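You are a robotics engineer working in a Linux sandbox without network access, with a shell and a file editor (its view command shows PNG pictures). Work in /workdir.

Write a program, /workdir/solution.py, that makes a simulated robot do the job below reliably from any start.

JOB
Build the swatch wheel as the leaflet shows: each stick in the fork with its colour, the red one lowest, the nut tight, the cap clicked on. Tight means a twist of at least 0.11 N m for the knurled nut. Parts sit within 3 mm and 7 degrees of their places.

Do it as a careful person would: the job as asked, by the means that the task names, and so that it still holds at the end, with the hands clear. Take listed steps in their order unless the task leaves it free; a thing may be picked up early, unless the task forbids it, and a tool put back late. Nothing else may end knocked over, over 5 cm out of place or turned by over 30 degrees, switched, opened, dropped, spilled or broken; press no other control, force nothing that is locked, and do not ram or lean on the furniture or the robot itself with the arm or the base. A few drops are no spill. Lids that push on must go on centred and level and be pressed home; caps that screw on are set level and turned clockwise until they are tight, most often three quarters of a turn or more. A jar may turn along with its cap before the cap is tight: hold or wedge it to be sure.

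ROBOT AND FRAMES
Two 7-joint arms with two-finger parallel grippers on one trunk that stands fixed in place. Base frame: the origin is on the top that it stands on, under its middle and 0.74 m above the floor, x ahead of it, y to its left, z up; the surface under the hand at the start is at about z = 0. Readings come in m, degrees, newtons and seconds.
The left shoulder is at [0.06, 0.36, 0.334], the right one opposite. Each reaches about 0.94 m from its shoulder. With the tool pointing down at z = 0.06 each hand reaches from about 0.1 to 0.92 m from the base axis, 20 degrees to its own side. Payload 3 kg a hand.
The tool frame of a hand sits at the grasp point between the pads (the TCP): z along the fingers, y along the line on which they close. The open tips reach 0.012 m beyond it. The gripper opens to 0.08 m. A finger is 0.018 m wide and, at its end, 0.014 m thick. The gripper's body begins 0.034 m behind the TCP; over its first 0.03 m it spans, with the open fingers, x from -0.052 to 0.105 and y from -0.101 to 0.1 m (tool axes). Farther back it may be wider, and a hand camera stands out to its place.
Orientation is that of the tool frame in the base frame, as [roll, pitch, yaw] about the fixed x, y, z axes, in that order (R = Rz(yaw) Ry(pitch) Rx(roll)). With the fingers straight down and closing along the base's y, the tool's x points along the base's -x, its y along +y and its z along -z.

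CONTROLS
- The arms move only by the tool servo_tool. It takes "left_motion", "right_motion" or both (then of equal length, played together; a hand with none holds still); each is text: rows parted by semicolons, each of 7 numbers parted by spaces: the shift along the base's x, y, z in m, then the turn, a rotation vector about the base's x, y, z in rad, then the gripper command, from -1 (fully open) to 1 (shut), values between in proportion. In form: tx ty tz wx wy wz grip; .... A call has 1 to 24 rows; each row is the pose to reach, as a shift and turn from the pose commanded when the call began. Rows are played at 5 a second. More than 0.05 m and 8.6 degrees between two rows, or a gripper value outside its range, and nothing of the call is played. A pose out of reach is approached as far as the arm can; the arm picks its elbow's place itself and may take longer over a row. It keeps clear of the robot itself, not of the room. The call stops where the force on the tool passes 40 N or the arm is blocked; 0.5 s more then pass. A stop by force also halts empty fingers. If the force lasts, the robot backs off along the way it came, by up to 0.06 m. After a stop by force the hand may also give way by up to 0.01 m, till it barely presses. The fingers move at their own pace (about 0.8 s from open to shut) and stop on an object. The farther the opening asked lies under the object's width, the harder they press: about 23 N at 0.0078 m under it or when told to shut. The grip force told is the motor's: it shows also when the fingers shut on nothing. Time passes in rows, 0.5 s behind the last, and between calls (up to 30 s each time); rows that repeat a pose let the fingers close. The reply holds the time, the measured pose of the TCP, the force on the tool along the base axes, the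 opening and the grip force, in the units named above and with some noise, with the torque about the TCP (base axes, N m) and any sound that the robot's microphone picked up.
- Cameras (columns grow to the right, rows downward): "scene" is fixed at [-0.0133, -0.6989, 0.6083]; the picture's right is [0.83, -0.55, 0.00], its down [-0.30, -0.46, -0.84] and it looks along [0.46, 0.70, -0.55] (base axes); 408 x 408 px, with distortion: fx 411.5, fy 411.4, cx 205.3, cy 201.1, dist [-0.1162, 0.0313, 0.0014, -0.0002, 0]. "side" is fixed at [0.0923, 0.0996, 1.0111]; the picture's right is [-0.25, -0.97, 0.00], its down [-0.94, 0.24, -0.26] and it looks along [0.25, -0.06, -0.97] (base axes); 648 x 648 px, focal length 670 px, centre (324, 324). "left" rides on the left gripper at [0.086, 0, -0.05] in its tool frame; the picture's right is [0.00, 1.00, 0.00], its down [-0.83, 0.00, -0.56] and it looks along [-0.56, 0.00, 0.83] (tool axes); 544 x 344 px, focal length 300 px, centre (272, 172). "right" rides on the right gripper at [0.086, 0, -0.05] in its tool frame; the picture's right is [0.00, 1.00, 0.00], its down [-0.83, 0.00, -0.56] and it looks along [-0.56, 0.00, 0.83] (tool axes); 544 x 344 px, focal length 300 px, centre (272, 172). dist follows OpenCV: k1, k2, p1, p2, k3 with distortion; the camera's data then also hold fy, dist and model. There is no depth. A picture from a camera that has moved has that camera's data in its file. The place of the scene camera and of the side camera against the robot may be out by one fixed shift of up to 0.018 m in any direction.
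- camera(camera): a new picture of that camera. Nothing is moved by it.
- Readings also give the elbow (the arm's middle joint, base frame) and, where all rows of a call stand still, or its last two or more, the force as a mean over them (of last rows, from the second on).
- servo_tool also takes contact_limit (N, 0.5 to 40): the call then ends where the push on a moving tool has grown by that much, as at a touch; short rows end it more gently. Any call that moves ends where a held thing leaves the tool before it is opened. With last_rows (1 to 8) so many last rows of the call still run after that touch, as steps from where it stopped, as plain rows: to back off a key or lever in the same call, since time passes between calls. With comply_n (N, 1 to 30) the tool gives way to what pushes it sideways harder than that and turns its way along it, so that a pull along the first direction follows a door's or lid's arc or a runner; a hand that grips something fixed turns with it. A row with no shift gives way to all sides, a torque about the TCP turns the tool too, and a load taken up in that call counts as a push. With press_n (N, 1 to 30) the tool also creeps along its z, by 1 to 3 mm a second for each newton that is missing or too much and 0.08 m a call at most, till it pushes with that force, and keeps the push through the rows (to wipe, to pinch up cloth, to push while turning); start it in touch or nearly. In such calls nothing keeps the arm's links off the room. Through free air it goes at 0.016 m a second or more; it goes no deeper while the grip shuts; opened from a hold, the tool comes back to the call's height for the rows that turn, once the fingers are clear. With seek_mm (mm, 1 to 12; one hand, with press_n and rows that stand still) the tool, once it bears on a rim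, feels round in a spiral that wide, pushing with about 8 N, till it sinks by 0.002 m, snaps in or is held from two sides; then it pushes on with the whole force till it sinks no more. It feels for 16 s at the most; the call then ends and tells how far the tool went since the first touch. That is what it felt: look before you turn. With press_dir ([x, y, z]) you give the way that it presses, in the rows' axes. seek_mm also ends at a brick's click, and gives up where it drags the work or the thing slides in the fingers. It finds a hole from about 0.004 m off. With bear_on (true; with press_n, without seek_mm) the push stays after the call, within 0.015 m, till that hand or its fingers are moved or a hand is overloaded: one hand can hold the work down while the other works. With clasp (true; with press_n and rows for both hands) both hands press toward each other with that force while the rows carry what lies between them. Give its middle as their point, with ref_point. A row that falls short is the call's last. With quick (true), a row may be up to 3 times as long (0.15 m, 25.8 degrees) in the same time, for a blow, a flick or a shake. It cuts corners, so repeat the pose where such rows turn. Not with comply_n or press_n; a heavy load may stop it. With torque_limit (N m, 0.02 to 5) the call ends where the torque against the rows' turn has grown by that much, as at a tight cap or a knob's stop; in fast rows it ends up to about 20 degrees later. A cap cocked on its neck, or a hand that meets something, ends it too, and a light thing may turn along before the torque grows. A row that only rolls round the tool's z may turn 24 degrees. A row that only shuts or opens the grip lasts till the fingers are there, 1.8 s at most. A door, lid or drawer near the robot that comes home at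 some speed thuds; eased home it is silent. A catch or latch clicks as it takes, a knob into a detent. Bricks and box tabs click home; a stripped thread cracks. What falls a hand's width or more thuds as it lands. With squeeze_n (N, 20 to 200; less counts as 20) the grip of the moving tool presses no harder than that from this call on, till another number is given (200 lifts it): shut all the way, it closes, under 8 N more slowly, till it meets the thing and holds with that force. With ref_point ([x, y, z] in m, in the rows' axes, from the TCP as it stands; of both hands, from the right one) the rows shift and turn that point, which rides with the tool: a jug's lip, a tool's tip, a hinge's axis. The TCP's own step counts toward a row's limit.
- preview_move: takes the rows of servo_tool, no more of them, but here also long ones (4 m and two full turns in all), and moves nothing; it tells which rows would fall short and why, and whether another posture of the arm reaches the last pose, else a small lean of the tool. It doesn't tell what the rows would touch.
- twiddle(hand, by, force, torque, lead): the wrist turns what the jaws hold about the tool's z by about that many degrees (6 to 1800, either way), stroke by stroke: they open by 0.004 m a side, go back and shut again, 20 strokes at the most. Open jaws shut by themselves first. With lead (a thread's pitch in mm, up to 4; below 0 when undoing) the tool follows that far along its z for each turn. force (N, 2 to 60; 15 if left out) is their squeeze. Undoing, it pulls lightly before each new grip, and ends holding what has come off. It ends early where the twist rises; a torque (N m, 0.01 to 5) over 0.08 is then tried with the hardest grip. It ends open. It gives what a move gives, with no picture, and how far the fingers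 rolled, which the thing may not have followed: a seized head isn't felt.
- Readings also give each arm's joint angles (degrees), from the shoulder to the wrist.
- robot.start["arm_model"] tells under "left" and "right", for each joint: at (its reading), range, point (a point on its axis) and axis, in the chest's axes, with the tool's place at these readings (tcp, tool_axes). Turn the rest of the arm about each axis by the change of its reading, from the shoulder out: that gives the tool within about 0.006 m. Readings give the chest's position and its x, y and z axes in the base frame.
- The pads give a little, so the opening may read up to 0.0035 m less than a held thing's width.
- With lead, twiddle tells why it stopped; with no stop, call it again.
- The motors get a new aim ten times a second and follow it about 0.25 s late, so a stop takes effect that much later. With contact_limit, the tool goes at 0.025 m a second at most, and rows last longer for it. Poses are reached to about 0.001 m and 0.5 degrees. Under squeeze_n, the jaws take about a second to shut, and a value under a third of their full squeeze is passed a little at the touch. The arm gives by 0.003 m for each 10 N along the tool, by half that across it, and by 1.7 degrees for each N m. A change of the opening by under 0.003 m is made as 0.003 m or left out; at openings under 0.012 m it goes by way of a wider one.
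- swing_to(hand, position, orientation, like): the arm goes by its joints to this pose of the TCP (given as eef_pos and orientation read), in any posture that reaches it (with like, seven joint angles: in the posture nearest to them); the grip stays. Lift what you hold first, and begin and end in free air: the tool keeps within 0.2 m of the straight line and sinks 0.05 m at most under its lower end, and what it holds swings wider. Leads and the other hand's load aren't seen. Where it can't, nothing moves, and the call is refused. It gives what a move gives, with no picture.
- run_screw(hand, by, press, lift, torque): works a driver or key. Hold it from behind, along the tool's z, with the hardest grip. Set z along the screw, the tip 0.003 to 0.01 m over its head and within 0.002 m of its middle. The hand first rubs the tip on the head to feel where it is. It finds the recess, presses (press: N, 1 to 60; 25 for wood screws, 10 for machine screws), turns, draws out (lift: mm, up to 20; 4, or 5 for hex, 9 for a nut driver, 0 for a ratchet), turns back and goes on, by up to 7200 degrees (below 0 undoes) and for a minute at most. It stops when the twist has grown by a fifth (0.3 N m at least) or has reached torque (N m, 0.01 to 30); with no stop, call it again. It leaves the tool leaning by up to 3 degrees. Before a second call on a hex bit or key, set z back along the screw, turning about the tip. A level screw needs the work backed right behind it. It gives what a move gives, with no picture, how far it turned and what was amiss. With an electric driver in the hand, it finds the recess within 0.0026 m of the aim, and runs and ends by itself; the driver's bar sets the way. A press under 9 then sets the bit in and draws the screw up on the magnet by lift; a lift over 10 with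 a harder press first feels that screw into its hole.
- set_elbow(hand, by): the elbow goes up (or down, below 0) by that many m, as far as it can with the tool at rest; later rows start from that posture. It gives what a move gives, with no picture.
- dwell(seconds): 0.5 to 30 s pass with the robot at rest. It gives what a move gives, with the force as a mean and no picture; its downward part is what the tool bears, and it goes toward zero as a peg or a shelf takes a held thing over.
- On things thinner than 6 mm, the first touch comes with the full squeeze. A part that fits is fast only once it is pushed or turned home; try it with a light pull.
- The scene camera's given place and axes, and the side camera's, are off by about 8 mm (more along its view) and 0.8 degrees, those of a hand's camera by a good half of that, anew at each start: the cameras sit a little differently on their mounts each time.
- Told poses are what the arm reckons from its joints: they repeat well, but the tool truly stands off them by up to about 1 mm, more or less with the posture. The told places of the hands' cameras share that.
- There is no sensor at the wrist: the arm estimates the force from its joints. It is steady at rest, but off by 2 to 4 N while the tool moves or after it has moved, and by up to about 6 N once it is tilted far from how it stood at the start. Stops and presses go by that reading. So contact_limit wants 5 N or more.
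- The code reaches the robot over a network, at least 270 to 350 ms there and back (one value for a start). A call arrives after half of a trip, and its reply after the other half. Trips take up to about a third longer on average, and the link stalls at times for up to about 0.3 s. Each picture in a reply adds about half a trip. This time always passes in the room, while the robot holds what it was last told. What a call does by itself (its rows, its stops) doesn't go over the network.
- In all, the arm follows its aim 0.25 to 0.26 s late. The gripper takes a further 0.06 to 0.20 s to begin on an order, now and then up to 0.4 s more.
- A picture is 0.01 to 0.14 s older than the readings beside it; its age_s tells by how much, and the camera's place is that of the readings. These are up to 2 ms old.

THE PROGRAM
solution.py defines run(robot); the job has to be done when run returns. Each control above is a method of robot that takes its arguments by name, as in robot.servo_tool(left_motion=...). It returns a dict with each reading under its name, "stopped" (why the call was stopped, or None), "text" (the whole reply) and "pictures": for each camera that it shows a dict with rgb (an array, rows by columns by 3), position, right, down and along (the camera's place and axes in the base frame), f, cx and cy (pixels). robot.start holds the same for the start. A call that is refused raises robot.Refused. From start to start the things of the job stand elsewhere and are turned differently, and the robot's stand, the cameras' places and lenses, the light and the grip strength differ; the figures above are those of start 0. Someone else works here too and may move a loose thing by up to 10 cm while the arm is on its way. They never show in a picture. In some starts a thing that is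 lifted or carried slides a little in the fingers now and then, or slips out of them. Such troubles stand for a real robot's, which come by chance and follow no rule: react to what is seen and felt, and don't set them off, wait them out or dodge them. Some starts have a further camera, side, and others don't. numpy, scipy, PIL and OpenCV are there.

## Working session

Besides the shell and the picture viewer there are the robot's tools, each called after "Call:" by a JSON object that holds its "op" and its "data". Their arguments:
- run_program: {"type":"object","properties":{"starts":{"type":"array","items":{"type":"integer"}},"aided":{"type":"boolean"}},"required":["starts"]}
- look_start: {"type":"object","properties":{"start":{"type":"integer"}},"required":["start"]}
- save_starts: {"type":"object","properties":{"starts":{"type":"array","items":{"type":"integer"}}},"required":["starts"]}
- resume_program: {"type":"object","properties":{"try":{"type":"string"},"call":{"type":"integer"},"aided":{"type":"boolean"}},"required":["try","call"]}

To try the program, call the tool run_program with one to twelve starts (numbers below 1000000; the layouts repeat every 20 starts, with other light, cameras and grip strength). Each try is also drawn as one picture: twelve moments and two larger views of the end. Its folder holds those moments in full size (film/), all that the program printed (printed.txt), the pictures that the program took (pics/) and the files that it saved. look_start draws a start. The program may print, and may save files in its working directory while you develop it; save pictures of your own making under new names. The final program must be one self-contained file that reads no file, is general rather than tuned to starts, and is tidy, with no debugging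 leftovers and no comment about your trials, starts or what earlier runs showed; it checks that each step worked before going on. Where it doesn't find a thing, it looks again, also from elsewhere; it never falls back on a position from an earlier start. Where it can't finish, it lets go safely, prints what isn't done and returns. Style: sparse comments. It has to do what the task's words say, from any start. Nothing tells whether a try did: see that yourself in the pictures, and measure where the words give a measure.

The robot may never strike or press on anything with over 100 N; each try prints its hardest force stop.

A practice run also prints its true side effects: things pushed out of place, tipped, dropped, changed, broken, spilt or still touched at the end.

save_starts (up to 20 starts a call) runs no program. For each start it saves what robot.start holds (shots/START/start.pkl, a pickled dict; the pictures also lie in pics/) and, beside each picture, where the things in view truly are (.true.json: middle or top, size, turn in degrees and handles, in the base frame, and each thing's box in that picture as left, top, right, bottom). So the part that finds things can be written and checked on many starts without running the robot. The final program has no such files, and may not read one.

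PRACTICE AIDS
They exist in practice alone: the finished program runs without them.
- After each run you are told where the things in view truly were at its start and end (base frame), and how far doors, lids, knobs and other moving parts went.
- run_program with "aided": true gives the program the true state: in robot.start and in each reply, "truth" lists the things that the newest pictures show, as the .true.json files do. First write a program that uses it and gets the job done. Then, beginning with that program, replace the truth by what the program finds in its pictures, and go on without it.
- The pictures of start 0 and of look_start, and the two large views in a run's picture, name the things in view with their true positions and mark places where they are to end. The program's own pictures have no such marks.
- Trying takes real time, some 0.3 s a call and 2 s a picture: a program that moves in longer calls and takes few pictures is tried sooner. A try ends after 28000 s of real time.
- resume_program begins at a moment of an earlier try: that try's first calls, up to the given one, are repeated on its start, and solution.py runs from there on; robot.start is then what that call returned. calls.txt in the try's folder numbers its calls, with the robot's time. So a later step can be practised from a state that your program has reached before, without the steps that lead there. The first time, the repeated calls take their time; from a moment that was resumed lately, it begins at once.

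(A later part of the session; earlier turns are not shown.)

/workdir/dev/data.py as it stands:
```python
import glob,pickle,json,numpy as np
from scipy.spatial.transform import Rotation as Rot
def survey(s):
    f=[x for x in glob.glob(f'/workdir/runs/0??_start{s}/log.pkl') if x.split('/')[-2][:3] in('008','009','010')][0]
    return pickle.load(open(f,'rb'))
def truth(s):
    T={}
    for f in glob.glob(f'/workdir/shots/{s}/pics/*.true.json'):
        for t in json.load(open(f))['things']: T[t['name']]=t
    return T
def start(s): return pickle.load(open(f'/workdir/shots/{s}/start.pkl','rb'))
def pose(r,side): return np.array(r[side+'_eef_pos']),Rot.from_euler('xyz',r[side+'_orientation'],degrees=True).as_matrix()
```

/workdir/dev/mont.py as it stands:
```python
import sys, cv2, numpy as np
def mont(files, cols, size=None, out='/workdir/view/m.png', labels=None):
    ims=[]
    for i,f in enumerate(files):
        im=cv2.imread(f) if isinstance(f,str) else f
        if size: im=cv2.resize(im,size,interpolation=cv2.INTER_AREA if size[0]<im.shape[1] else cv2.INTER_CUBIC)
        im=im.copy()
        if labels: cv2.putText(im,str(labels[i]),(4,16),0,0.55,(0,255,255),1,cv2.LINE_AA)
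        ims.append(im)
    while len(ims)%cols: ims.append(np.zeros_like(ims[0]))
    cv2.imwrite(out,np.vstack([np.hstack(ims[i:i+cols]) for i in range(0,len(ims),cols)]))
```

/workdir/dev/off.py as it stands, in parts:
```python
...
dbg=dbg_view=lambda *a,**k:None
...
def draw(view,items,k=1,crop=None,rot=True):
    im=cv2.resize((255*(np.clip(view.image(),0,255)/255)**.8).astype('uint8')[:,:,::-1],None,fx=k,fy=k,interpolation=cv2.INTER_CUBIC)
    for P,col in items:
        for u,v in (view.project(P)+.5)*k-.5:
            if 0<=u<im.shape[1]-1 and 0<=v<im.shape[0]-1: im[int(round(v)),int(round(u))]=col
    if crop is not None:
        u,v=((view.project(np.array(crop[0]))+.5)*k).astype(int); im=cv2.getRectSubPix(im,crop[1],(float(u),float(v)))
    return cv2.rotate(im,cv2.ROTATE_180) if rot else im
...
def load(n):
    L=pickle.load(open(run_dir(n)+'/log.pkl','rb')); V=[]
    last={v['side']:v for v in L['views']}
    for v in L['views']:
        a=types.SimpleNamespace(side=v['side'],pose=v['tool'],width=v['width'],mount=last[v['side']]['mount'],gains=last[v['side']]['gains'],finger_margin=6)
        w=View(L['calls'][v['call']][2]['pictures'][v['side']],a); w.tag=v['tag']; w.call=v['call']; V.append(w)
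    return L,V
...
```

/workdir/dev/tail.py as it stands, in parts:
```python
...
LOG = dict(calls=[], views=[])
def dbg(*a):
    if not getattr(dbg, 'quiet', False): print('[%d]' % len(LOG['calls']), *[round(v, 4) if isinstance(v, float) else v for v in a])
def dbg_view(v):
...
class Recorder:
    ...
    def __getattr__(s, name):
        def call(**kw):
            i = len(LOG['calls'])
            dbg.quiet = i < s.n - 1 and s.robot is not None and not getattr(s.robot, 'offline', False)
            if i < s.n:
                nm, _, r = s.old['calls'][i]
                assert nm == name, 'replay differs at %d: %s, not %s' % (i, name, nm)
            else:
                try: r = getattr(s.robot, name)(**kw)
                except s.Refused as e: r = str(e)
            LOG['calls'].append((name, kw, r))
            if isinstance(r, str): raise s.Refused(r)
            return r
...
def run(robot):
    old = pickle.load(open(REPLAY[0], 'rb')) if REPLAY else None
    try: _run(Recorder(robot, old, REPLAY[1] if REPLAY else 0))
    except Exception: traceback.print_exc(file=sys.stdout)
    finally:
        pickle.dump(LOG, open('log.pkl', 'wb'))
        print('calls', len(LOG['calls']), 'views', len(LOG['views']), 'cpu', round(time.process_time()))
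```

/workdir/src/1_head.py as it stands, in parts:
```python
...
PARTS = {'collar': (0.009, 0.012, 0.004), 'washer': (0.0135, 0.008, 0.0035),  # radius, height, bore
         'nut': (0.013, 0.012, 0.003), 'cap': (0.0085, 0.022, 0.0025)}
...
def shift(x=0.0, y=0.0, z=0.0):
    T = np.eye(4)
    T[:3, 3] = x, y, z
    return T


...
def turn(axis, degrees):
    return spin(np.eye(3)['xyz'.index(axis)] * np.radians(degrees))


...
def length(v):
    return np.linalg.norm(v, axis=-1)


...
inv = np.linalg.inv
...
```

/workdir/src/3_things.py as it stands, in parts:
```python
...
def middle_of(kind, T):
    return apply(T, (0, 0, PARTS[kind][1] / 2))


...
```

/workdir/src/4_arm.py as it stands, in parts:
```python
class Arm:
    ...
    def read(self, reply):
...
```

Call:
{"op": "run_program", "data": {"starts": [0,21,42,63,87]}}

```text
start 0: the program ran to its end; ended at 195 s after 119 calls; force stops 0; side effects: none; picture: runs/017_start0/film.png
truly, at the start (base frame, m): hub collar middle [0.475, 0.249, 0.006], turned -8.0 degrees; red display stick middle [0.335, 0.25, 0.018], turned 20.0 degrees; orange display stick middle [0.39, -0.196, 0.018], turned -2.0 degrees; yellow display stick middle [0.301, 0.34, 0.018], turned 20.0 degrees; green display stick middle [0.357, 0.19, 0.018], turned 20.0 degrees; teal display stick middle [0.387, -0.26, 0.018], turned -2.0 degrees; blue display stick middle [0.324, 0.28, 0.018], turned 20.0 degrees; purple display stick middle [0.392, -0.164, 0.018], turned -2.0 degrees; pink display stick middle [0.385, -0.324, 0.018], turned -2.0 degrees; white display stick middle [0.346, 0.22, 0.018], turned 20.0 degrees; beige display stick middle [0.389, -0.228, 0.018], turned -2.0 degrees; brown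 display stick middle [0.313, 0.31, 0.018], turned 20.0 degrees; grey display stick middle [0.368, 0.16, 0.018], turned 20.0 degrees; black display stick middle [0.386, -0.292, 0.018], turned -2.0 degrees; hub washer middle [0.139, 0.234, 0.004], turned 62.0 degrees; knurled nut middle [0.35, -0.38, 0.006], turned -147.0 degrees
truly, at the end (base frame, m): hub collar middle [0.475, 0.249, 0.006], turned -7.0 degrees; red display stick middle [0.335, 0.25, 0.018], turned 20.0 degrees; orange display stick middle [0.39, -0.196, 0.018], turned -2.0 degrees; yellow display stick middle [0.301, 0.34, 0.018], turned 20.0 degrees; green display stick middle [0.357, 0.19, 0.018], turned 20.0 degrees; teal display stick middle [0.387, -0.26, 0.018], turned -2.0 degrees; blue display stick middle [0.324, 0.28, 0.018], turned 20.0 degrees; purple display stick middle [0.392, -0.164, 0.018], turned -2.0 degrees; pink display stick middle [0.385, -0.324, 0.018], turned -2.0 degrees; white display stick middle [0.346, 0.22, 0.018], turned 20.0 degrees; beige display stick middle [0.389, -0.228, 0.018], turned -2.0 degrees; brown display stick middle [0.313, 0.31, 0.018], turned 20.0 degrees; grey display stick middle [0.368, 0.16, 0.018], turned 20.0 degrees; black display stick middle [0.386, -0.292, 0.018], turned -2.0 degrees; hub washer middle [0.139, 0.234, 0.004], turned 62.0 degrees; knurled nut middle [0.352, -0.38, 0.006], turned -146.0 degrees
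w 25 shot
[87]   l [ 350.8 -379.3   43.4] w 0.0416 F [0.1 0.6 0. ] q [  68.    72.8    1.2   43.7   -1.1   63.5 -171.3] 
[88] view 26 shot
[89]   l [ 350.6 -379.4   13.7] w 0.0416 F [0.9 2.4 0.6] q [  67.9   78.     1.4   38.7   -1.4   63.4 -171.2] 
[90]   l [ 350.7 -379.4   13.9] w 0.0251 F [1.7 2.6 1.2] q [  67.9   77.9    1.4   38.7   -1.4   63.3 -171.2] 
[91] view 27 shot
nut width 0.0251
[92]   l [ 350.8 -379.6   94.4] w 0.0251 F [0.9 2.5 0.6] q [  67.4   66.6    2.4   47.8   -2.2   65.7 -170.9] 
[93] view 28 shot
[94]   l [ 350.7 -379.8   13.9] w 0.0251 F [ 0.1  1.3 -0.3] q [  67.3   78.2    3.    38.3   -3.1   63.5 -170.8] 
[95]   l [ 350.7 -379.8   13.9] w 0.0422 F [0.2 1.3 0. ] q [  67.3   78.2    3.    38.3   -3.1   63.5 -170.8] 
[96]   l [ 350.4 -379.7   44.6] w 0.0422 F [-0.6  1.4  0. ] q [  67.1   72.7    3.3   43.9   -3.4   63.4 -170.5] 
[97] view 29 shot
[98]   l [ 340.6 -362.2   79.4] w 0.0422 F [1.8 2.1 0.3] q [  68.5   60.8    0.4   60.6   -0.2   58.5 -171.3] 
[99] view 30 shot
[100]   l [ 333.4 -349.3  118.6] w 0.0422 F [-0.1  1.1 -0.8] q [  68.2   53.1    1.    68.7   -0.8   58.2 -170.9] 
[101] view 31 shot
[102]   l [ 210.7 -127.4  119. ] w 0.0422 F [ 0.6  1.  -0.8] q [ 75.3  14.7  -2.4 135.7   1.1  29.3  62. ] 
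[103]   l [ 210.6 -127.4  119. ] w 0.0333 F [ 0.5  1.1 -0.6] q [ 75.3  14.7  -2.4 135.7   1.1  29.3  61.9] 
[104] view 32 shot
[105]   l [ 175.2 -120.9   43.5] w 0.0333 F [1.3 2.4 0.8] q [ 77.7  24.4  -1.  137.    0.9  18.7  65.7] 
[106] view 33 shot
[107]   l [ 175.5 -121.2   13.7] w 0.0333 F [-0.4  2.1  1.2] q [ 77.4  29.2  -0.7 135.5   1.1  15.2  65.6] 
[108]   l [ 175.5 -121.2   13.7] w 0.0155 F [-0.4  2.2  1.2] q [ 77.5  29.2  -0.8 135.5   1.1  15.2  65.6] 
[109] view 34 shot
cap width 0.0155
[110]   l [ 175.6 -121.5   93.7] w 0.0155 F [-0.6  2.8  0.1] q [ 77.6  16.6  -1.  138.3   0.4  25.2  66.1] 
[111] view 35 shot
[112]   l [ 175.8 -121.5   13.9] w 0.0155 F [ 0.3 -0.2 -0.1] q [ 77.1  29.2  -0.5 135.5   0.5  15.3  66. ] 
[113]   l [ 175.8 -121.5   14. ] w 0.0327 F [ 0.2 -0.3 -0.2] q [ 77.1  29.2  -0.5 135.5   0.5  15.3  66. ] 
[114]   l [ 175.9 -121.1   44.4] w 0.0327 F [1.  1.3 2. ] q [ 77.1  24.3  -0.6 137.    0.4  18.7  66.1] 
[115] view 36 shot
[116]   l [ 195.3 -124.7   79.1] w 0.0327 F [0.3 0.7 0.4] q [ 75.2  19.7  -0.7 136.4   0.4  23.9  64. ] 
[117] view 37 shot
[118]   l [ 210.5 -127.6  119.4] w 0.0327 F [-0.8  0.8 -1.8] q [ 73.9  14.7  -1.  135.6   0.3  29.8  62.5] 
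[119] view 38 shot
calls 119 views 39 cpu 20

start 21: the program ran to its end; ended at 199 s after 121 calls; force stops 0; side effects: none; picture: runs/017_start21/film.png
truly, at the start (base frame, m): hub collar middle [0.236, -0.119, 0.006], turned 27.0 degrees; red display stick middle [0.463, 0.165, 0.018], turned 22.0 degrees; orange display stick middle [0.343, -0.275, 0.018], turned 18.0 degrees; yellow display stick middle [0.427, 0.254, 0.018], turned 22.0 degrees; green display stick middle [0.487, 0.106, 0.018], turned 22.0 degrees; teal display stick middle [0.363, -0.336, 0.018], turned 18.0 degrees; blue display stick middle [0.451, 0.195, 0.018], turned 22.0 degrees; purple display stick middle [0.333, -0.245, 0.018], turned 18.0 degrees; pink display stick middle [0.383, -0.397, 0.018], turned 18.0 degrees; white display stick middle [0.475, 0.135, 0.018], turned 22.0 degrees; beige display stick middle [0.353, -0.306, 0.018], turned 18.0 degrees; brown display stick middle [0.439, 0.224, 0.018], turned 22.0 degrees; grey display stick middle [0.499, 0.076, 0.018], turned 22.0 degrees; black display stick middle [0.373, -0.366, 0.018], turned 18.0 degrees; hub washer middle [0.176, -0.021, 0.004], turned -4.0 degrees; knurled nut middle [0.222, -0.423, 0.006], turned -29.0 degrees
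truly, at the end (base frame, m): hub collar middle [0.235, -0.119, 0.006], turned 27.0 degrees; red display stick middle [0.463, 0.165, 0.018], turned 22.0 degrees; orange display stick middle [0.343, -0.275, 0.018], turned 18.0 degrees; yellow display stick middle [0.427, 0.254, 0.018], turned 22.0 degrees; green display stick middle [0.487, 0.106, 0.018], turned 22.0 degrees; teal display stick middle [0.363, -0.336, 0.018], turned 18.0 degrees; blue display stick middle [0.451, 0.195, 0.018], turned 22.0 degrees; purple display stick middle [0.333, -0.245, 0.018], turned 18.0 degrees; pink display stick middle [0.383, -0.397, 0.018], turned 18.0 degrees; white display stick middle [0.475, 0.135, 0.018], turned 22.0 degrees; beige display stick middle [0.353, -0.306, 0.018], turned 18.0 degrees; brown display stick middle [0.439, 0.224, 0.018], turned 22.0 degrees; grey display stick middle [0.499, 0.076, 0.018], turned 22.0 degrees; black display stick middle [0.373, -0.366, 0.018], turned 18.0 degrees; hub washer middle [0.176, -0.02, 0.004], turned -4.0 degrees; knurled nut middle [0.222, -0.423, 0.006], turned -29.0 degrees
 6.  -109.3] 
[89] view 26 shot
[90]   r [175.6 -19.9  13.8] w 0.0428 F [ 1.  -0.7 -0.4] q [  71.2   19.6    0.   159.6    0.     0.8 -108.9] 
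[91]   r [175.6 -19.9  13.9] w 0.0258 F [ 1.1 -0.7 -0.2] q [  71.2   19.6    0.   159.6    0.     0.8 -108.9] 
[92] view 27 shot
washer width 0.0258
[93]   r [175.6 -20.3  94.2] w 0.0258 F [ 0.4 -0.1  0.6] q [  69.7    0.9    1.5  163.4    0.    15.7 -108.9] 
[94] view 28 shot
[95]   r [175.6 -20.2  14. ] w 0.0258 F [ 0.4 -0.7  0.2] q [  70.3   19.6    0.1  159.6   -3.     0.8 -106.6] 
[96]   r [175.6 -20.3  14. ] w 0.0428 F [ 0.4 -0.9 -0.2] q [  70.3   19.6    0.1  159.7   -3.     0.8 -106.6] 
[97]   r [175.1 -20.2  44.1] w 0.0428 F [ 0.2 -0.9  0.3] q [  71.9   12.5   -0.4  161.5    1.     6.1 -109.6] 
[98] view 29 shot
[99]   r [155.7 -20.3  78.5] w 0.0428 F [ 0.3  0.7 -0.6] q [  74.2    3.9    0.   164.     0.    12.2 -105.8] 
[100] view 30 shot
[101]   r [140.9 -20.3 118.5] w 0.0428 F [ 1.  -0.8 -0.4] q [  75.1   -5.9    1.7  165.4    0.5   20.5 -103.8] 
[102] view 31 shot
no grasp nut
[103]   r [ 326.2 -153.8  189.8] w 0.0428 F [0.1 0.7 0.4] q [ 38.3 -22.6  -0.8 166.3   0.3  36.2 -49.1] 
[104]   r [ 442.9 -496.5  118.7] w 0.0428 F [ 0.2 -0.4  0.8] q [-11.5   1.9  -8.  155.1   1.   23.1 -13.2] 
[105]   r [ 443.  -495.2  118.6] w 0.033 F [-0.8  0.1  0.9] q [-11.4   1.9  -7.9 155.2   0.9  23.  -13. ] 
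[106] view 32 shot
[107]   r [ 407.7 -491.    43.7] w 0.033 F [0.9 0.3 0.2] q [-14.5  13.7  -4.1 159.2   8.5   7.3 -19.8] 
[108] view 33 shot
[109]   r [ 407.8 -490.6   14.2] w 0.033 F [ 0.  -0.1 -0.3] q [-17.4  20.4  -0.9 157.4  10.1   2.4 -21.2] 
[110]   r [ 407.8 -490.6   14.1] w 0.0156 F [-0.1  0.1 -0.3] q [-17.4  20.4  -0.9 157.4  10.1   2.4 -21.2] 
[111] view 34 shot
cap width 0.0156
[112]   r [ 407.4 -490.9   93.7] w 0.0156 F [0.4 0.6 0. ] q [-10.7   2.6  -9.6 161.1   1.9  16.4 -14.9] 
[113] view 35 shot
[114]   r [ 407.9 -491.3   14.1] w 0.0156 F [1.1 0.  0. ] q [-17.   20.4  -1.  157.3  11.4   2.4 -22.2] 
[115]   r [ 407.8 -491.2   14.1] w 0.0326 F [1.  0.  0.1] q [-16.9  20.3  -1.1 157.3  11.4   2.5 -22.2] 
[116]   r [ 408.3 -490.8   43.7] w 0.0326 F [ 0.2 -0.8 -0.7] q [-13.6  13.8  -4.7 159.    9.7   7.4 -20.6] 
[117] view 36 shot
[118]   r [ 427.4 -493.7   79.1] w 0.0326 F [-0.2  0.1  0.5] q [-10.1   7.9  -8.8 157.2   5.   15.1 -16.5] 
[119] view 37 shot
[120]   r [ 442.6 -496.1  118.9] w 0.0326 F [ 0.3  0.6 -0.3] q [ -9.3   1.9 -10.1 155.2   1.1  23.  -13.2] 
[121] view 38 shot
calls 121 views 39 cpu 21

start 42: the program ran to its end; ended at 221 s after 136 calls; force stops 0; side effects: none; picture: runs/017_start42/film.png
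truly, at the start (base frame, m): hub collar middle [0.174, 0.031, 0.006], turned -66.0 degrees; red display stick middle [0.465, 0.118, 0.018], turned 12.0 degrees; orange display stick middle [0.333, -0.348, 0.018], turned 5.0 degrees; yellow display stick middle [0.444, 0.211, 0.018], turned 12.0 degrees; green display stick middle [0.479, 0.055, 0.018], turned 12.0 degrees; teal display stick middle [0.338, -0.412, 0.018], turned 5.0 degrees; blue display stick middle [0.458, 0.149, 0.018], turned 12.0 degrees; purple display stick middle [0.331, -0.316, 0.018], turned 5.0 degrees; pink display stick middle [0.343, -0.475, 0.018], turned 5.0 degrees; white display stick middle [0.472, 0.087, 0.018], turned 12.0 degrees; beige display stick middle [0.336, -0.38, 0.018], turned 5.0 degrees; brown display stick middle [0.451, 0.18, 0.018], turned 12.0 degrees; grey display stick middle [0.486, 0.024, 0.018], turned 12.0 degrees; black display stick middle [0.341, -0.443, 0.018], turned 5.0 degrees; hub washer middle [0.194, -0.154, 0.004], turned -155.0 degrees; knurled nut middle [0.266, -0.012, 0.006], turned -91.0 degrees
truly, at the end (base frame, m): hub collar middle [0.175, 0.031, 0.006], turned -70.0 degrees; red display stick middle [0.465, 0.118, 0.018], turned 12.0 degrees; orange display stick middle [0.333, -0.348, 0.018], turned 5.0 degrees; yellow display stick middle [0.444, 0.211, 0.018], turned 12.0 degrees; green display stick middle [0.479, 0.055, 0.018], turned 12.0 degrees; teal display stick middle [0.338, -0.412, 0.018], turned 5.0 degrees; blue display stick middle [0.458, 0.149, 0.018], turned 12.0 degrees; purple display stick middle [0.331, -0.316, 0.018], turned 5.0 degrees; pink display stick middle [0.343, -0.475, 0.018], turned 5.0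 degrees; white display stick middle [0.472, 0.087, 0.018], turned 12.0 degrees; beige display stick middle [0.336, -0.38, 0.018], turned 5.0 degrees; brown display stick middle [0.451, 0.18, 0.018], turned 12.0 degrees; grey display stick middle [0.486, 0.024, 0.018], turned 12.0 degrees; black display stick middle [0.341, -0.443, 0.018], turned 5.0 degrees; hub washer middle [0.194, -0.155, 0.004], turned -155.0 degrees; knurled nut middle [0.265, -0.012, 0.006], turned -92.0 degrees
.2  14. ] w 0.024 F [-1.  -1.3  2.2] q [ 58.3  22.3   0.7 151.9  -2.7   5.9   1.4] 
[107] view 33 shot
nut width 0.024
[108]   r [265.1 -11.3  93.5] w 0.024 F [ 0.8 -2.4 -1.4] q [ 56.4   6.4   2.9 155.1  -1.1  18.7   0.2] 
[109] view 34 shot
[110]   r [264.7 -11.1  14. ] w 0.024 F [ 1.1 -1.4  1.3] q [ 57.8  22.3   1.  151.9  -3.9   5.9   2.4] 
[111]   r [264.6 -11.2  13.9] w 0.0418 F [ 0.9 -1.4  1.6] q [ 57.7  22.3   1.  151.9  -3.9   5.9   2.4] 
[112]   r [265.3 -11.6  44.1] w 0.0418 F [-0.3 -0.3 -0.7] q [ 56.6  16.2   2.1 153.5  -3.5  10.4   1.9] 
[113] view 35 shot
[114]   r [275.4   6.   79.1] w 0.0418 F [ 1.4 -1.5 -0.4] q [ 55.7  11.3   3.4 151.1  -2.3  17.7   1.1] 
[115] view 36 shot
[116]   r [283.   19.1 118.9] w 0.0418 F [ 0.4 -2.9 -0.7] q [ 55.1   6.1   4.3 149.   -1.2  25.1   0.2] 
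[117] view 37 shot
[118]   r [ 319.8 -152.4  188.7] w 0.0418 F [0.9 1.3 0.5] q [  9.2 -28.6  34.2 168.4  37.8  36.2 -22.6] 
[119]   r [ 275.7 -527.6  118.9] w 0.0418 F [1.6 0.2 1.9] q [-96.9 -61.3  85.  171.6  80.7  62.6 -82.8] 
[120]   r [ 275.7 -527.6  118.9] w 0.033 F [1.6 0.1 1.8] q [-96.8 -61.3  85.  171.6  80.7  62.5 -82.8] 
[121] view 38 shot
[122]   r [ 240.5 -524.5   44.1] w 0.033 F [-0.4 -0.6  2. ] q [-109.5  -57.6  107.2  171.7  102.    55.7  -95.2] 
[123] view 39 shot
[124]   r [ 240.4 -525.    13.8] w 0.033 F [-0.7 -1.8  0.5] q [-115.8  -59.7  116.   168.6  109.4   55.5  -98.7] 
[125]   r [ 240.4 -524.9   13.9] w 0.0158 F [-0.6 -1.7  0.5] q [-115.8  -59.7  116.   168.6  109.4   55.5  -98.7] 
[126] view 40 shot
cap width 0.0158
[127]   r [ 241.4 -526.4   72.5] w 0.0158 F [ 0.1 -1.2 -0.4] q [-105.4  -44.3   95.4  173.7   89.1   44.3  -91.9] 
[128] view 41 shot
[129]   r [ 241.6 -524.5   13.6] w 0.0158 F [ 0.6 -0.6  2. ] q [-122.6  -49.1  117.7  167.5  106.2   44.2 -101.6] stopped in row 3 (right hand): the force on the tool changed by as much as was asked; the commanded pose now lies on the row's line, as far along as the tool got
[130]   r [ 241.6 -524.5   13.6] w 0.0328 F [ 0.7 -0.6  1.6] q [-122.6  -49.1  117.8  167.4  106.3   44.2 -101.6] 
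[131]   r [ 241.1 -524.9   43.7] w 0.0328 F [-0.2  0.3 -0.6] q [-115.   -44.6  107.6  170.8   97.6   42.5  -97. ] 
[132] view 42 shot
[133]   r [ 260.4 -525.9   79.2] w 0.0328 F [ 0.7  0.3 -1.6] q [-104.   -43.6   93.8  171.9   84.8   43.7  -87.3] 
[134] view 43 shot
[135]   r [ 275.6 -527.4  119.2] w 0.0328 F [-0.6 -0.2  0.8] q [-94.2 -48.3  80.1 172.3  73.1  50.1 -79.2] 
[136] view 44 shot
calls 136 views 45 cpu 19

start 63: the program ran to its end; ended at 223 s after 141 calls; force stops 0; side effects: none; picture: runs/017_start63/film.png
truly, at the start (base frame, m): hub collar middle [0.25, -0.134, 0.006], turned -179.0 degrees; red display stick middle [0.271, 0.242, 0.018], turned 20.0 degrees; orange display stick middle [0.399, -0.235, 0.018], turned -13.0 degrees; yellow display stick middle [0.238, 0.332, 0.018], turned 20.0 degrees; green display stick middle [0.293, 0.182, 0.018], turned 20.0 degrees; teal display stick middle [0.384, -0.298, 0.018], turned -13.0 degrees; blue display stick middle [0.26, 0.272, 0.018], turned 20.0 degrees; purple display stick middle [0.406, -0.204, 0.018], turned -13.0 degrees; pink display stick middle [0.369, -0.36, 0.018], turned -13.0 degrees; white display stick middle [0.282, 0.212, 0.018], turned 20.0 degrees; beige display stick middle [0.391, -0.266, 0.018], turned -13.0 degrees; brown display stick middle [0.249, 0.302, 0.018], turned 20.0 degrees; grey display stick middle [0.304, 0.152, 0.018], turned 20.0 degrees; black display stick middle [0.376, -0.329, 0.018], turned -13.0 degrees; hub washer middle [0.511, 0.346, 0.004], turned 82.0 degrees; knurled nut middle [0.332, -0.489, 0.006], turned 78.0 degrees
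truly, at the end (base frame, m): hub collar middle [0.25, -0.135, 0.006], turned -178.0 degrees; red display stick middle [0.271, 0.242, 0.018], turned 20.0 degrees; orange display stick middle [0.399, -0.235, 0.018], turned -13.0 degrees; yellow display stick middle [0.238, 0.332, 0.018], turned 20.0 degrees; green display stick middle [0.293, 0.182, 0.018], turned 20.0 degrees; teal display stick middle [0.384, -0.298, 0.018], turned -13.0 degrees; blue display stick middle [0.26, 0.272, 0.018], turned 20.0 degrees; purple display stick middle [0.406, -0.204, 0.018], turned -13.0 degrees; pink display stick middle [0.369, -0.36, 0.018], turned -13.0 degrees; white display stick middle [0.282, 0.212, 0.018], turned 20.0 degrees; beige display stick middle [0.391, -0.266, 0.018], turned -13.0 degrees; brown display stick middle [0.249, 0.302, 0.018], turned 20.0 degrees; grey display stick middle [0.304, 0.152, 0.018], turned 20.0 degrees; black display stick middle [0.376, -0.329, 0.018], turned -13.0 degrees; hub washer middle [0.511, 0.347, 0.004], turned 81.0 degrees; knurled nut middle [0.333, -0.487, 0.006], turned 79.0 degrees
110] view 34 shot
nut width 0.0249
[111]   r [ 333.6 -488.1   94.2] w 0.0249 F [0.1 0.4 0. ] q [-24.8  -6.2  -0.4 173.3  -0.4  12.7  -4.5] 
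[112] view 35 shot
[113]   r [ 333.5 -487.8   14. ] w 0.0249 F [ 0.8  0.  -0.6] q [-24.7  17.2  -0.4 168.9  -0.3  -6.2  -4.5] 
[114]   r [ 333.6 -487.8   14. ] w 0.042 F [ 0.7  0.  -0.3] q [-24.7  17.2  -0.4 168.9  -0.3  -6.2  -4.5] 
[115]   r [ 333.6 -488.    44.2] w 0.042 F [2.1 0.1 0. ] q [-24.7   8.5  -0.4 171.1  -0.4   0.3  -4.5] 
[116] view 36 shot
[117]   r [ 352.3 -495.    79. ] w 0.042 F [ 1.3  1.7 -0.7] q [-24.4   0.4  -0.5 169.4  -0.3  10.   -4.3] 
[118] view 37 shot
[119]   r [ 366.4 -499.7  119.1] w 0.042 F [0.3 1.  2. ] q [-24.1  -7.7  -0.4 167.7  -0.3  19.9  -4.1] 
[120] view 38 shot
[121]   r [ 322.5 -459.7  429.7] w 0.042 F [ 2.5  1.7 -0.7] q [-20.4 -51.8  -0.2 147.8  -0.1  84.1 -32.8] 
[122]   r [ 280.1 -420.5  700.2] w 0.042 F [ 0.6  1.8 -1.5] q [-13.5 -39.6  -0.8  96.8  -0.4 122.9 -59.3] 
[123]   l [253.5 100.3 429.5] w 0.0428 F [-0.4  0.1 -1.6] q [ 52.8 -43.1   0.4 142.9   0.2  80.5 -70.3] 
[124]   l [ 228.  -218.9  118.6] w 0.0428 F [0.2 1.3 0. ] q [  69.6   26.7    4.3  115.6   -3.3   38.  -125.3] 
[125]   l [ 228.  -218.7  118.6] w 0.0328 F [0.2 1.4 0. ] q [  69.6   26.7    4.3  115.7   -3.3   37.9 -125.3] 
[126] view 39 shot
[127]   l [ 260.4 -230.7   43.9] w 0.0328 F [-0.6  0.8 -0.5] q [  68.8   38.4    2.5  109.1   -3.    32.8 -128.1] 
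[128] view 40 shot
[129]   l [ 260.7 -231.    14.1] w 0.0328 F [-1.3  1.1  0.2] q [  68.6   42.3    2.6  107.8   -3.6   30.2 -127.7] 
[130]   l [ 260.6 -231.    14.2] w 0.0154 F [-1.2  1.2  0.1] q [  68.6   42.2    2.6  107.8   -3.6   30.2 -127.7] 
[131] view 41 shot
cap width 0.0154
[132]   l [ 260.5 -230.9   94. ] w 0.0154 F [-1.5  0.4 -0.7] q [  68.9   32.3    2.5  110.4   -2.3   37.4 -128.5] 
[133] view 42 shot
[134]   l [ 260.8 -230.8   14. ] w 0.0154 F [-0.3 -0.1 -1.2] q [  68.3   42.2    2.9  107.8   -4.    30.2 -127.4] 
[135]   l [ 260.8 -230.7   14. ] w 0.0325 F [-0.3  0.1 -0.9] q [  68.3   42.2    2.9  107.8   -4.    30.2 -127.4] 
[136]   l [ 260.5 -230.7   43.7] w 0.0325 F [-0.4 -0.6 -0.8] q [  69.1   38.4    2.2  109.1   -2.7   32.7 -128.3] 
[137] view 43 shot
[138]   l [ 241.8 -223.9   78.7] w 0.0325 F [ 0.3  0.2 -1.4] q [  69.7   32.5    3.   113.2   -3.1   34.6 -126.5] 
[139] view 44 shot
[140]   l [ 228.1 -218.4  119.4] w 0.0325 F [-0.6  1.7  0.4] q [  69.8   26.6    4.1  115.8   -3.2   37.9 -125.4] 
[141] view 45 shot
calls 141 views 46 cpu 20

start 87: the program ran to its end; ended at 167 s after 99 calls; force stops 0; side effects: none; picture: runs/017_start87/film.png
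truly, at the start (base frame, m): hub collar middle [0.169, 0.027, 0.006], turned 69.0 degrees; red display stick middle [0.326, 0.165, 0.018], turned -16.0 degrees; orange display stick middle [0.338, -0.36, 0.018], turned 4.0 degrees; yellow display stick middle [0.353, 0.257, 0.018], turned -16.0 degrees; green display stick middle [0.308, 0.104, 0.018], turned -16.0 degrees; teal display stick middle [0.342, -0.424, 0.018], turned 4.0 degrees; blue display stick middle [0.335, 0.196, 0.018], turned -16.0 degrees; purple display stick middle [0.336, -0.328, 0.018], turned 4.0 degrees; pink display stick middle [0.347, -0.487, 0.018], turned 4.0 degrees; white display stick middle [0.317, 0.134, 0.018], turned -16.0 degrees; beige display stick middle [0.34, -0.392, 0.018], turned 4.0 degrees; brown display stick middle [0.344, 0.226, 0.018], turned -16.0 degrees; grey display stick middle [0.299, 0.073, 0.018], turned -16.0 degrees; black display stick middle [0.345, -0.455, 0.018], turned 4.0 degrees; hub washer middle [0.113, -0.038, 0.004], turned 21.0 degrees; knurled nut middle [0.137, -0.214, 0.006], turned -65.0 degrees
truly, at the end (base frame, m): hub collar middle [0.171, 0.026, 0.006], turned 64.0 degrees; red display stick middle [0.326, 0.165, 0.018], turned -16.0 degrees; orange display stick middle [0.338, -0.36, 0.018], turned 4.0 degrees; yellow display stick middle [0.353, 0.257, 0.018], turned -16.0 degrees; green display stick middle [0.308, 0.104, 0.018], turned -16.0 degrees; teal display stick middle [0.342, -0.424, 0.018], turned 4.0 degrees; blue display stick middle [0.335, 0.196, 0.018], turned -16.0 degrees; purple display stick middle [0.336, -0.328, 0.018], turned 4.0 degrees; pink display stick middle [0.347, -0.487, 0.018], turned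 4.0 degrees; white display stick middle [0.317, 0.134, 0.018], turned -16.0 degrees; beige display stick middle [0.34, -0.392, 0.018], turned 4.0 degrees; brown display stick middle [0.344, 0.226, 0.018], turned -16.0 degrees; grey display stick middle [0.299, 0.073, 0.018], turned -16.0 degrees; black display stick middle [0.345, -0.455, 0.018], turned 4.0 degrees; hub washer middle [0.113, -0.038, 0.004], turned 21.0 degrees; knurled nut middle [0.137, -0.214, 0.006], turned -65.0 degrees
  l [170.4  26.5  13.6] w 0.0166 F [-1.4 -1.3  1.6] q [ 72.6  19.3  -0.5 160.9   1.5  -0.1 -69.3] 
[68] view 19 shot
collar width 0.0166
[69]   l [170.8  26.4  93.5] w 0.0166 F [-1.1  1.  -1.2] q [ 73.2   0.2  -1.6 164.6  -0.6  15.3 -67.8] 
[70] view 20 shot
[71]   l [170.8  26.1  14.2] w 0.0166 F [-1.   0.2  1.2] q [ 72.1  19.2  -0.5 160.9  -0.4   0.  -67.8] 
[72]   l [170.8  26.2  14.2] w 0.0336 F [-0.9  0.3  1.5] q [ 72.1  19.1  -0.5 160.9  -0.4   0.  -67.8] 
[73]   l [170.2  27.   44. ] w 0.0336 F [-1.4 -0.2  0.2] q [ 74.   11.9  -1.7 162.9   2.2   5.2 -69.8] 
[74] view 21 shot
[75]   l [155.5  13.9  79.2] w 0.0336 F [-1.4  1.1 -0.5] q [ 77.1   4.4  -2.3 162.9   0.   12.7 -65.2] 
[76] view 22 shot
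[77]   l [143.7   4.1 119.1] w 0.0336 F [-0.5 -0.3 -2.3] q [ 77.7  -3.6  -1.  162.5  -0.6  21.2 -62.7] 
[78] view 23 shot
no grasp washer
no grasp nut
[79]   l [212.  212.5 429.1] w 0.0336 F [-0.5  0.2  0.5] q [ 44.  -66.2   0.  153.7   0.1  92.5 -48.3] 
[80]   l [279.8 420.7 700.3] w 0.0336 F [-1.4  0.2 -0.9] q [-13.5 -39.6  -0.7  96.9  -0.6 122.8 -59.4] 
[81]   r [ 391.8 -398.8  429.3] w 0.08 F [ 1.1  2.1 -0.1] q [ -6.1 -41.1  -0.4 141.7  -0.4  79.7 -30.7] 
[82]   r [ 504.7 -378.   118.7] w 0.08 F [1.1 2.4 0. ] q [ -2.9   6.7   0.6 148.2  -0.3  25.1  -5.8] 
[83]   r [ 504.6 -378.2  118.9] w 0.0332 F [1.2 2.3 0. ] q [ -3.    6.7   0.6 148.2  -0.3  25.   -5.8] 
[84] view 24 shot
[85]   r [ 469.6 -380.6   44. ] w 0.0332 F [ 0.3 -0.4 -0.2] q [ -3.2  16.6   0.2 152.7  -0.7  10.5  -6.1] 
[86] view 25 shot
[87]   r [ 469.8 -380.6   13.9] w 0.0332 F [0.3 0.4 0.5] q [ -3.   22.7   0.  151.1  -0.8   6.1  -5.9] 
[88]   r [ 469.8 -380.6   14. ] w 0.0156 F [0.3 0.3 0.5] q [ -3.   22.7   0.  151.1  -0.8   6.1  -5.9] 
[89] view 26 shot
cap width 0.0156
[90]   r [ 469.4 -380.5   94. ] w 0.0156 F [-1.5  0.2 -1.5] q [ -3.4   6.9   0.5 154.3  -0.4  18.7  -6.3] 
[91] view 27 shot
[92]   r [ 469.3 -380.6   14.2] w 0.0156 F [0.  0.3 0.4] q [ -3.1  22.6   0.1 151.1  -0.9   6.1  -5.9] 
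[93]   r [ 469.3 -380.6   14.3] w 0.0324 F [0.  0.3 0.4] q [ -3.1  22.6   0.1 151.1  -0.9   6.1  -5.9] 
[94]   r [ 469.5 -380.7   43.5] w 0.0324 F [-0.8 -0.2 -0.7] q [ -3.3  16.7   0.3 152.7  -0.8  10.4  -6. ] 
[95] view 28 shot
[96]   r [ 490.1 -379.3   79.3] w 0.0324 F [-0.6 -1.8 -1. ] q [ -3.1  11.8   0.5 150.3  -0.6  17.7  -5.8] 
[97] view 29 shot
[98]   r [ 505.1 -377.9  118.9] w 0.0324 F [-1.   0.3 -0.7] q [ -3.    6.7   0.7 148.1  -0.4  25.   -5.8] 
[99] view 30 shot
calls 99 views 31 cpu 19
```

```bash
cd /workdir/dev; python3 - <<'E'
p='tail.py'; s=open(p).read()
s=s.replace("""    if not getattr(dbg, 'quiet', False): print('[%d]' % len(LOG['calls']), *[round(v, 4) if isinstance(v, float) else v for v in a])""","""    print('[%d]' % len(LOG['calls']), *[round(v, 4) if isinstance(v, float) else v for v in a], file=DBG)""")
s=s.replace("def dbg(*a):","import io\nDBG = io.StringIO()\n_print = print\ndef print(*a, **k):\n    if not k: _print('[%d] >>' % len(LOG['calls']), *a, file=DBG)\n    _print(*a, **k)\ndef dbg(*a):")
s=s.replace("            dbg.quiet = i < s.n - 1 and s.robot is not None and not getattr(s.robot, 'offline', False)\n","")
s=s.replace("        pickle.dump(LOG, open('log.pkl', 'wb'))\n","        pickle.dump(LOG, open('log.pkl', 'wb')); open('dbg.txt', 'w').write(DBG.getvalue())\n")
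open(p,'w').write(s)
E
cat > t7.py <<'E'
from off import *
kind=sys.argv[1]; ims=[]
for run in ('017_start0','017_start21','017_start42','017_start63','017_start87'):
    L,V=load(run)
    for kd,tag,i,G in L['marks']:
        if kd!=kind or tag not in('far','mid2','near2','grip','air'): continue
        v=V[i]
        T=shift(*G[:2,3]) if tag!='air' else v.tool@shift(z=.014)@turn('y',180)
        if kind=='cap':
            T=L['parts']['cap'] if tag!='air' else v.tool@inv(G)@L['parts']['cap']
        k=300*.0/1+ (0.21/max(PARTS[kind][0],.011)*length(v.eye-T[:3,3])*1.35)
        ims.append(draw(v,[],k,(middle_of(kind,T),(320,260))))
mont(ims,5,None,'/workdir/view/%s.png'%kind)
E
python3 t7.py nut; python3 t7.py cap;  python3 t7.py washer; python3 t7.py collar
```

```text
(no output)
```

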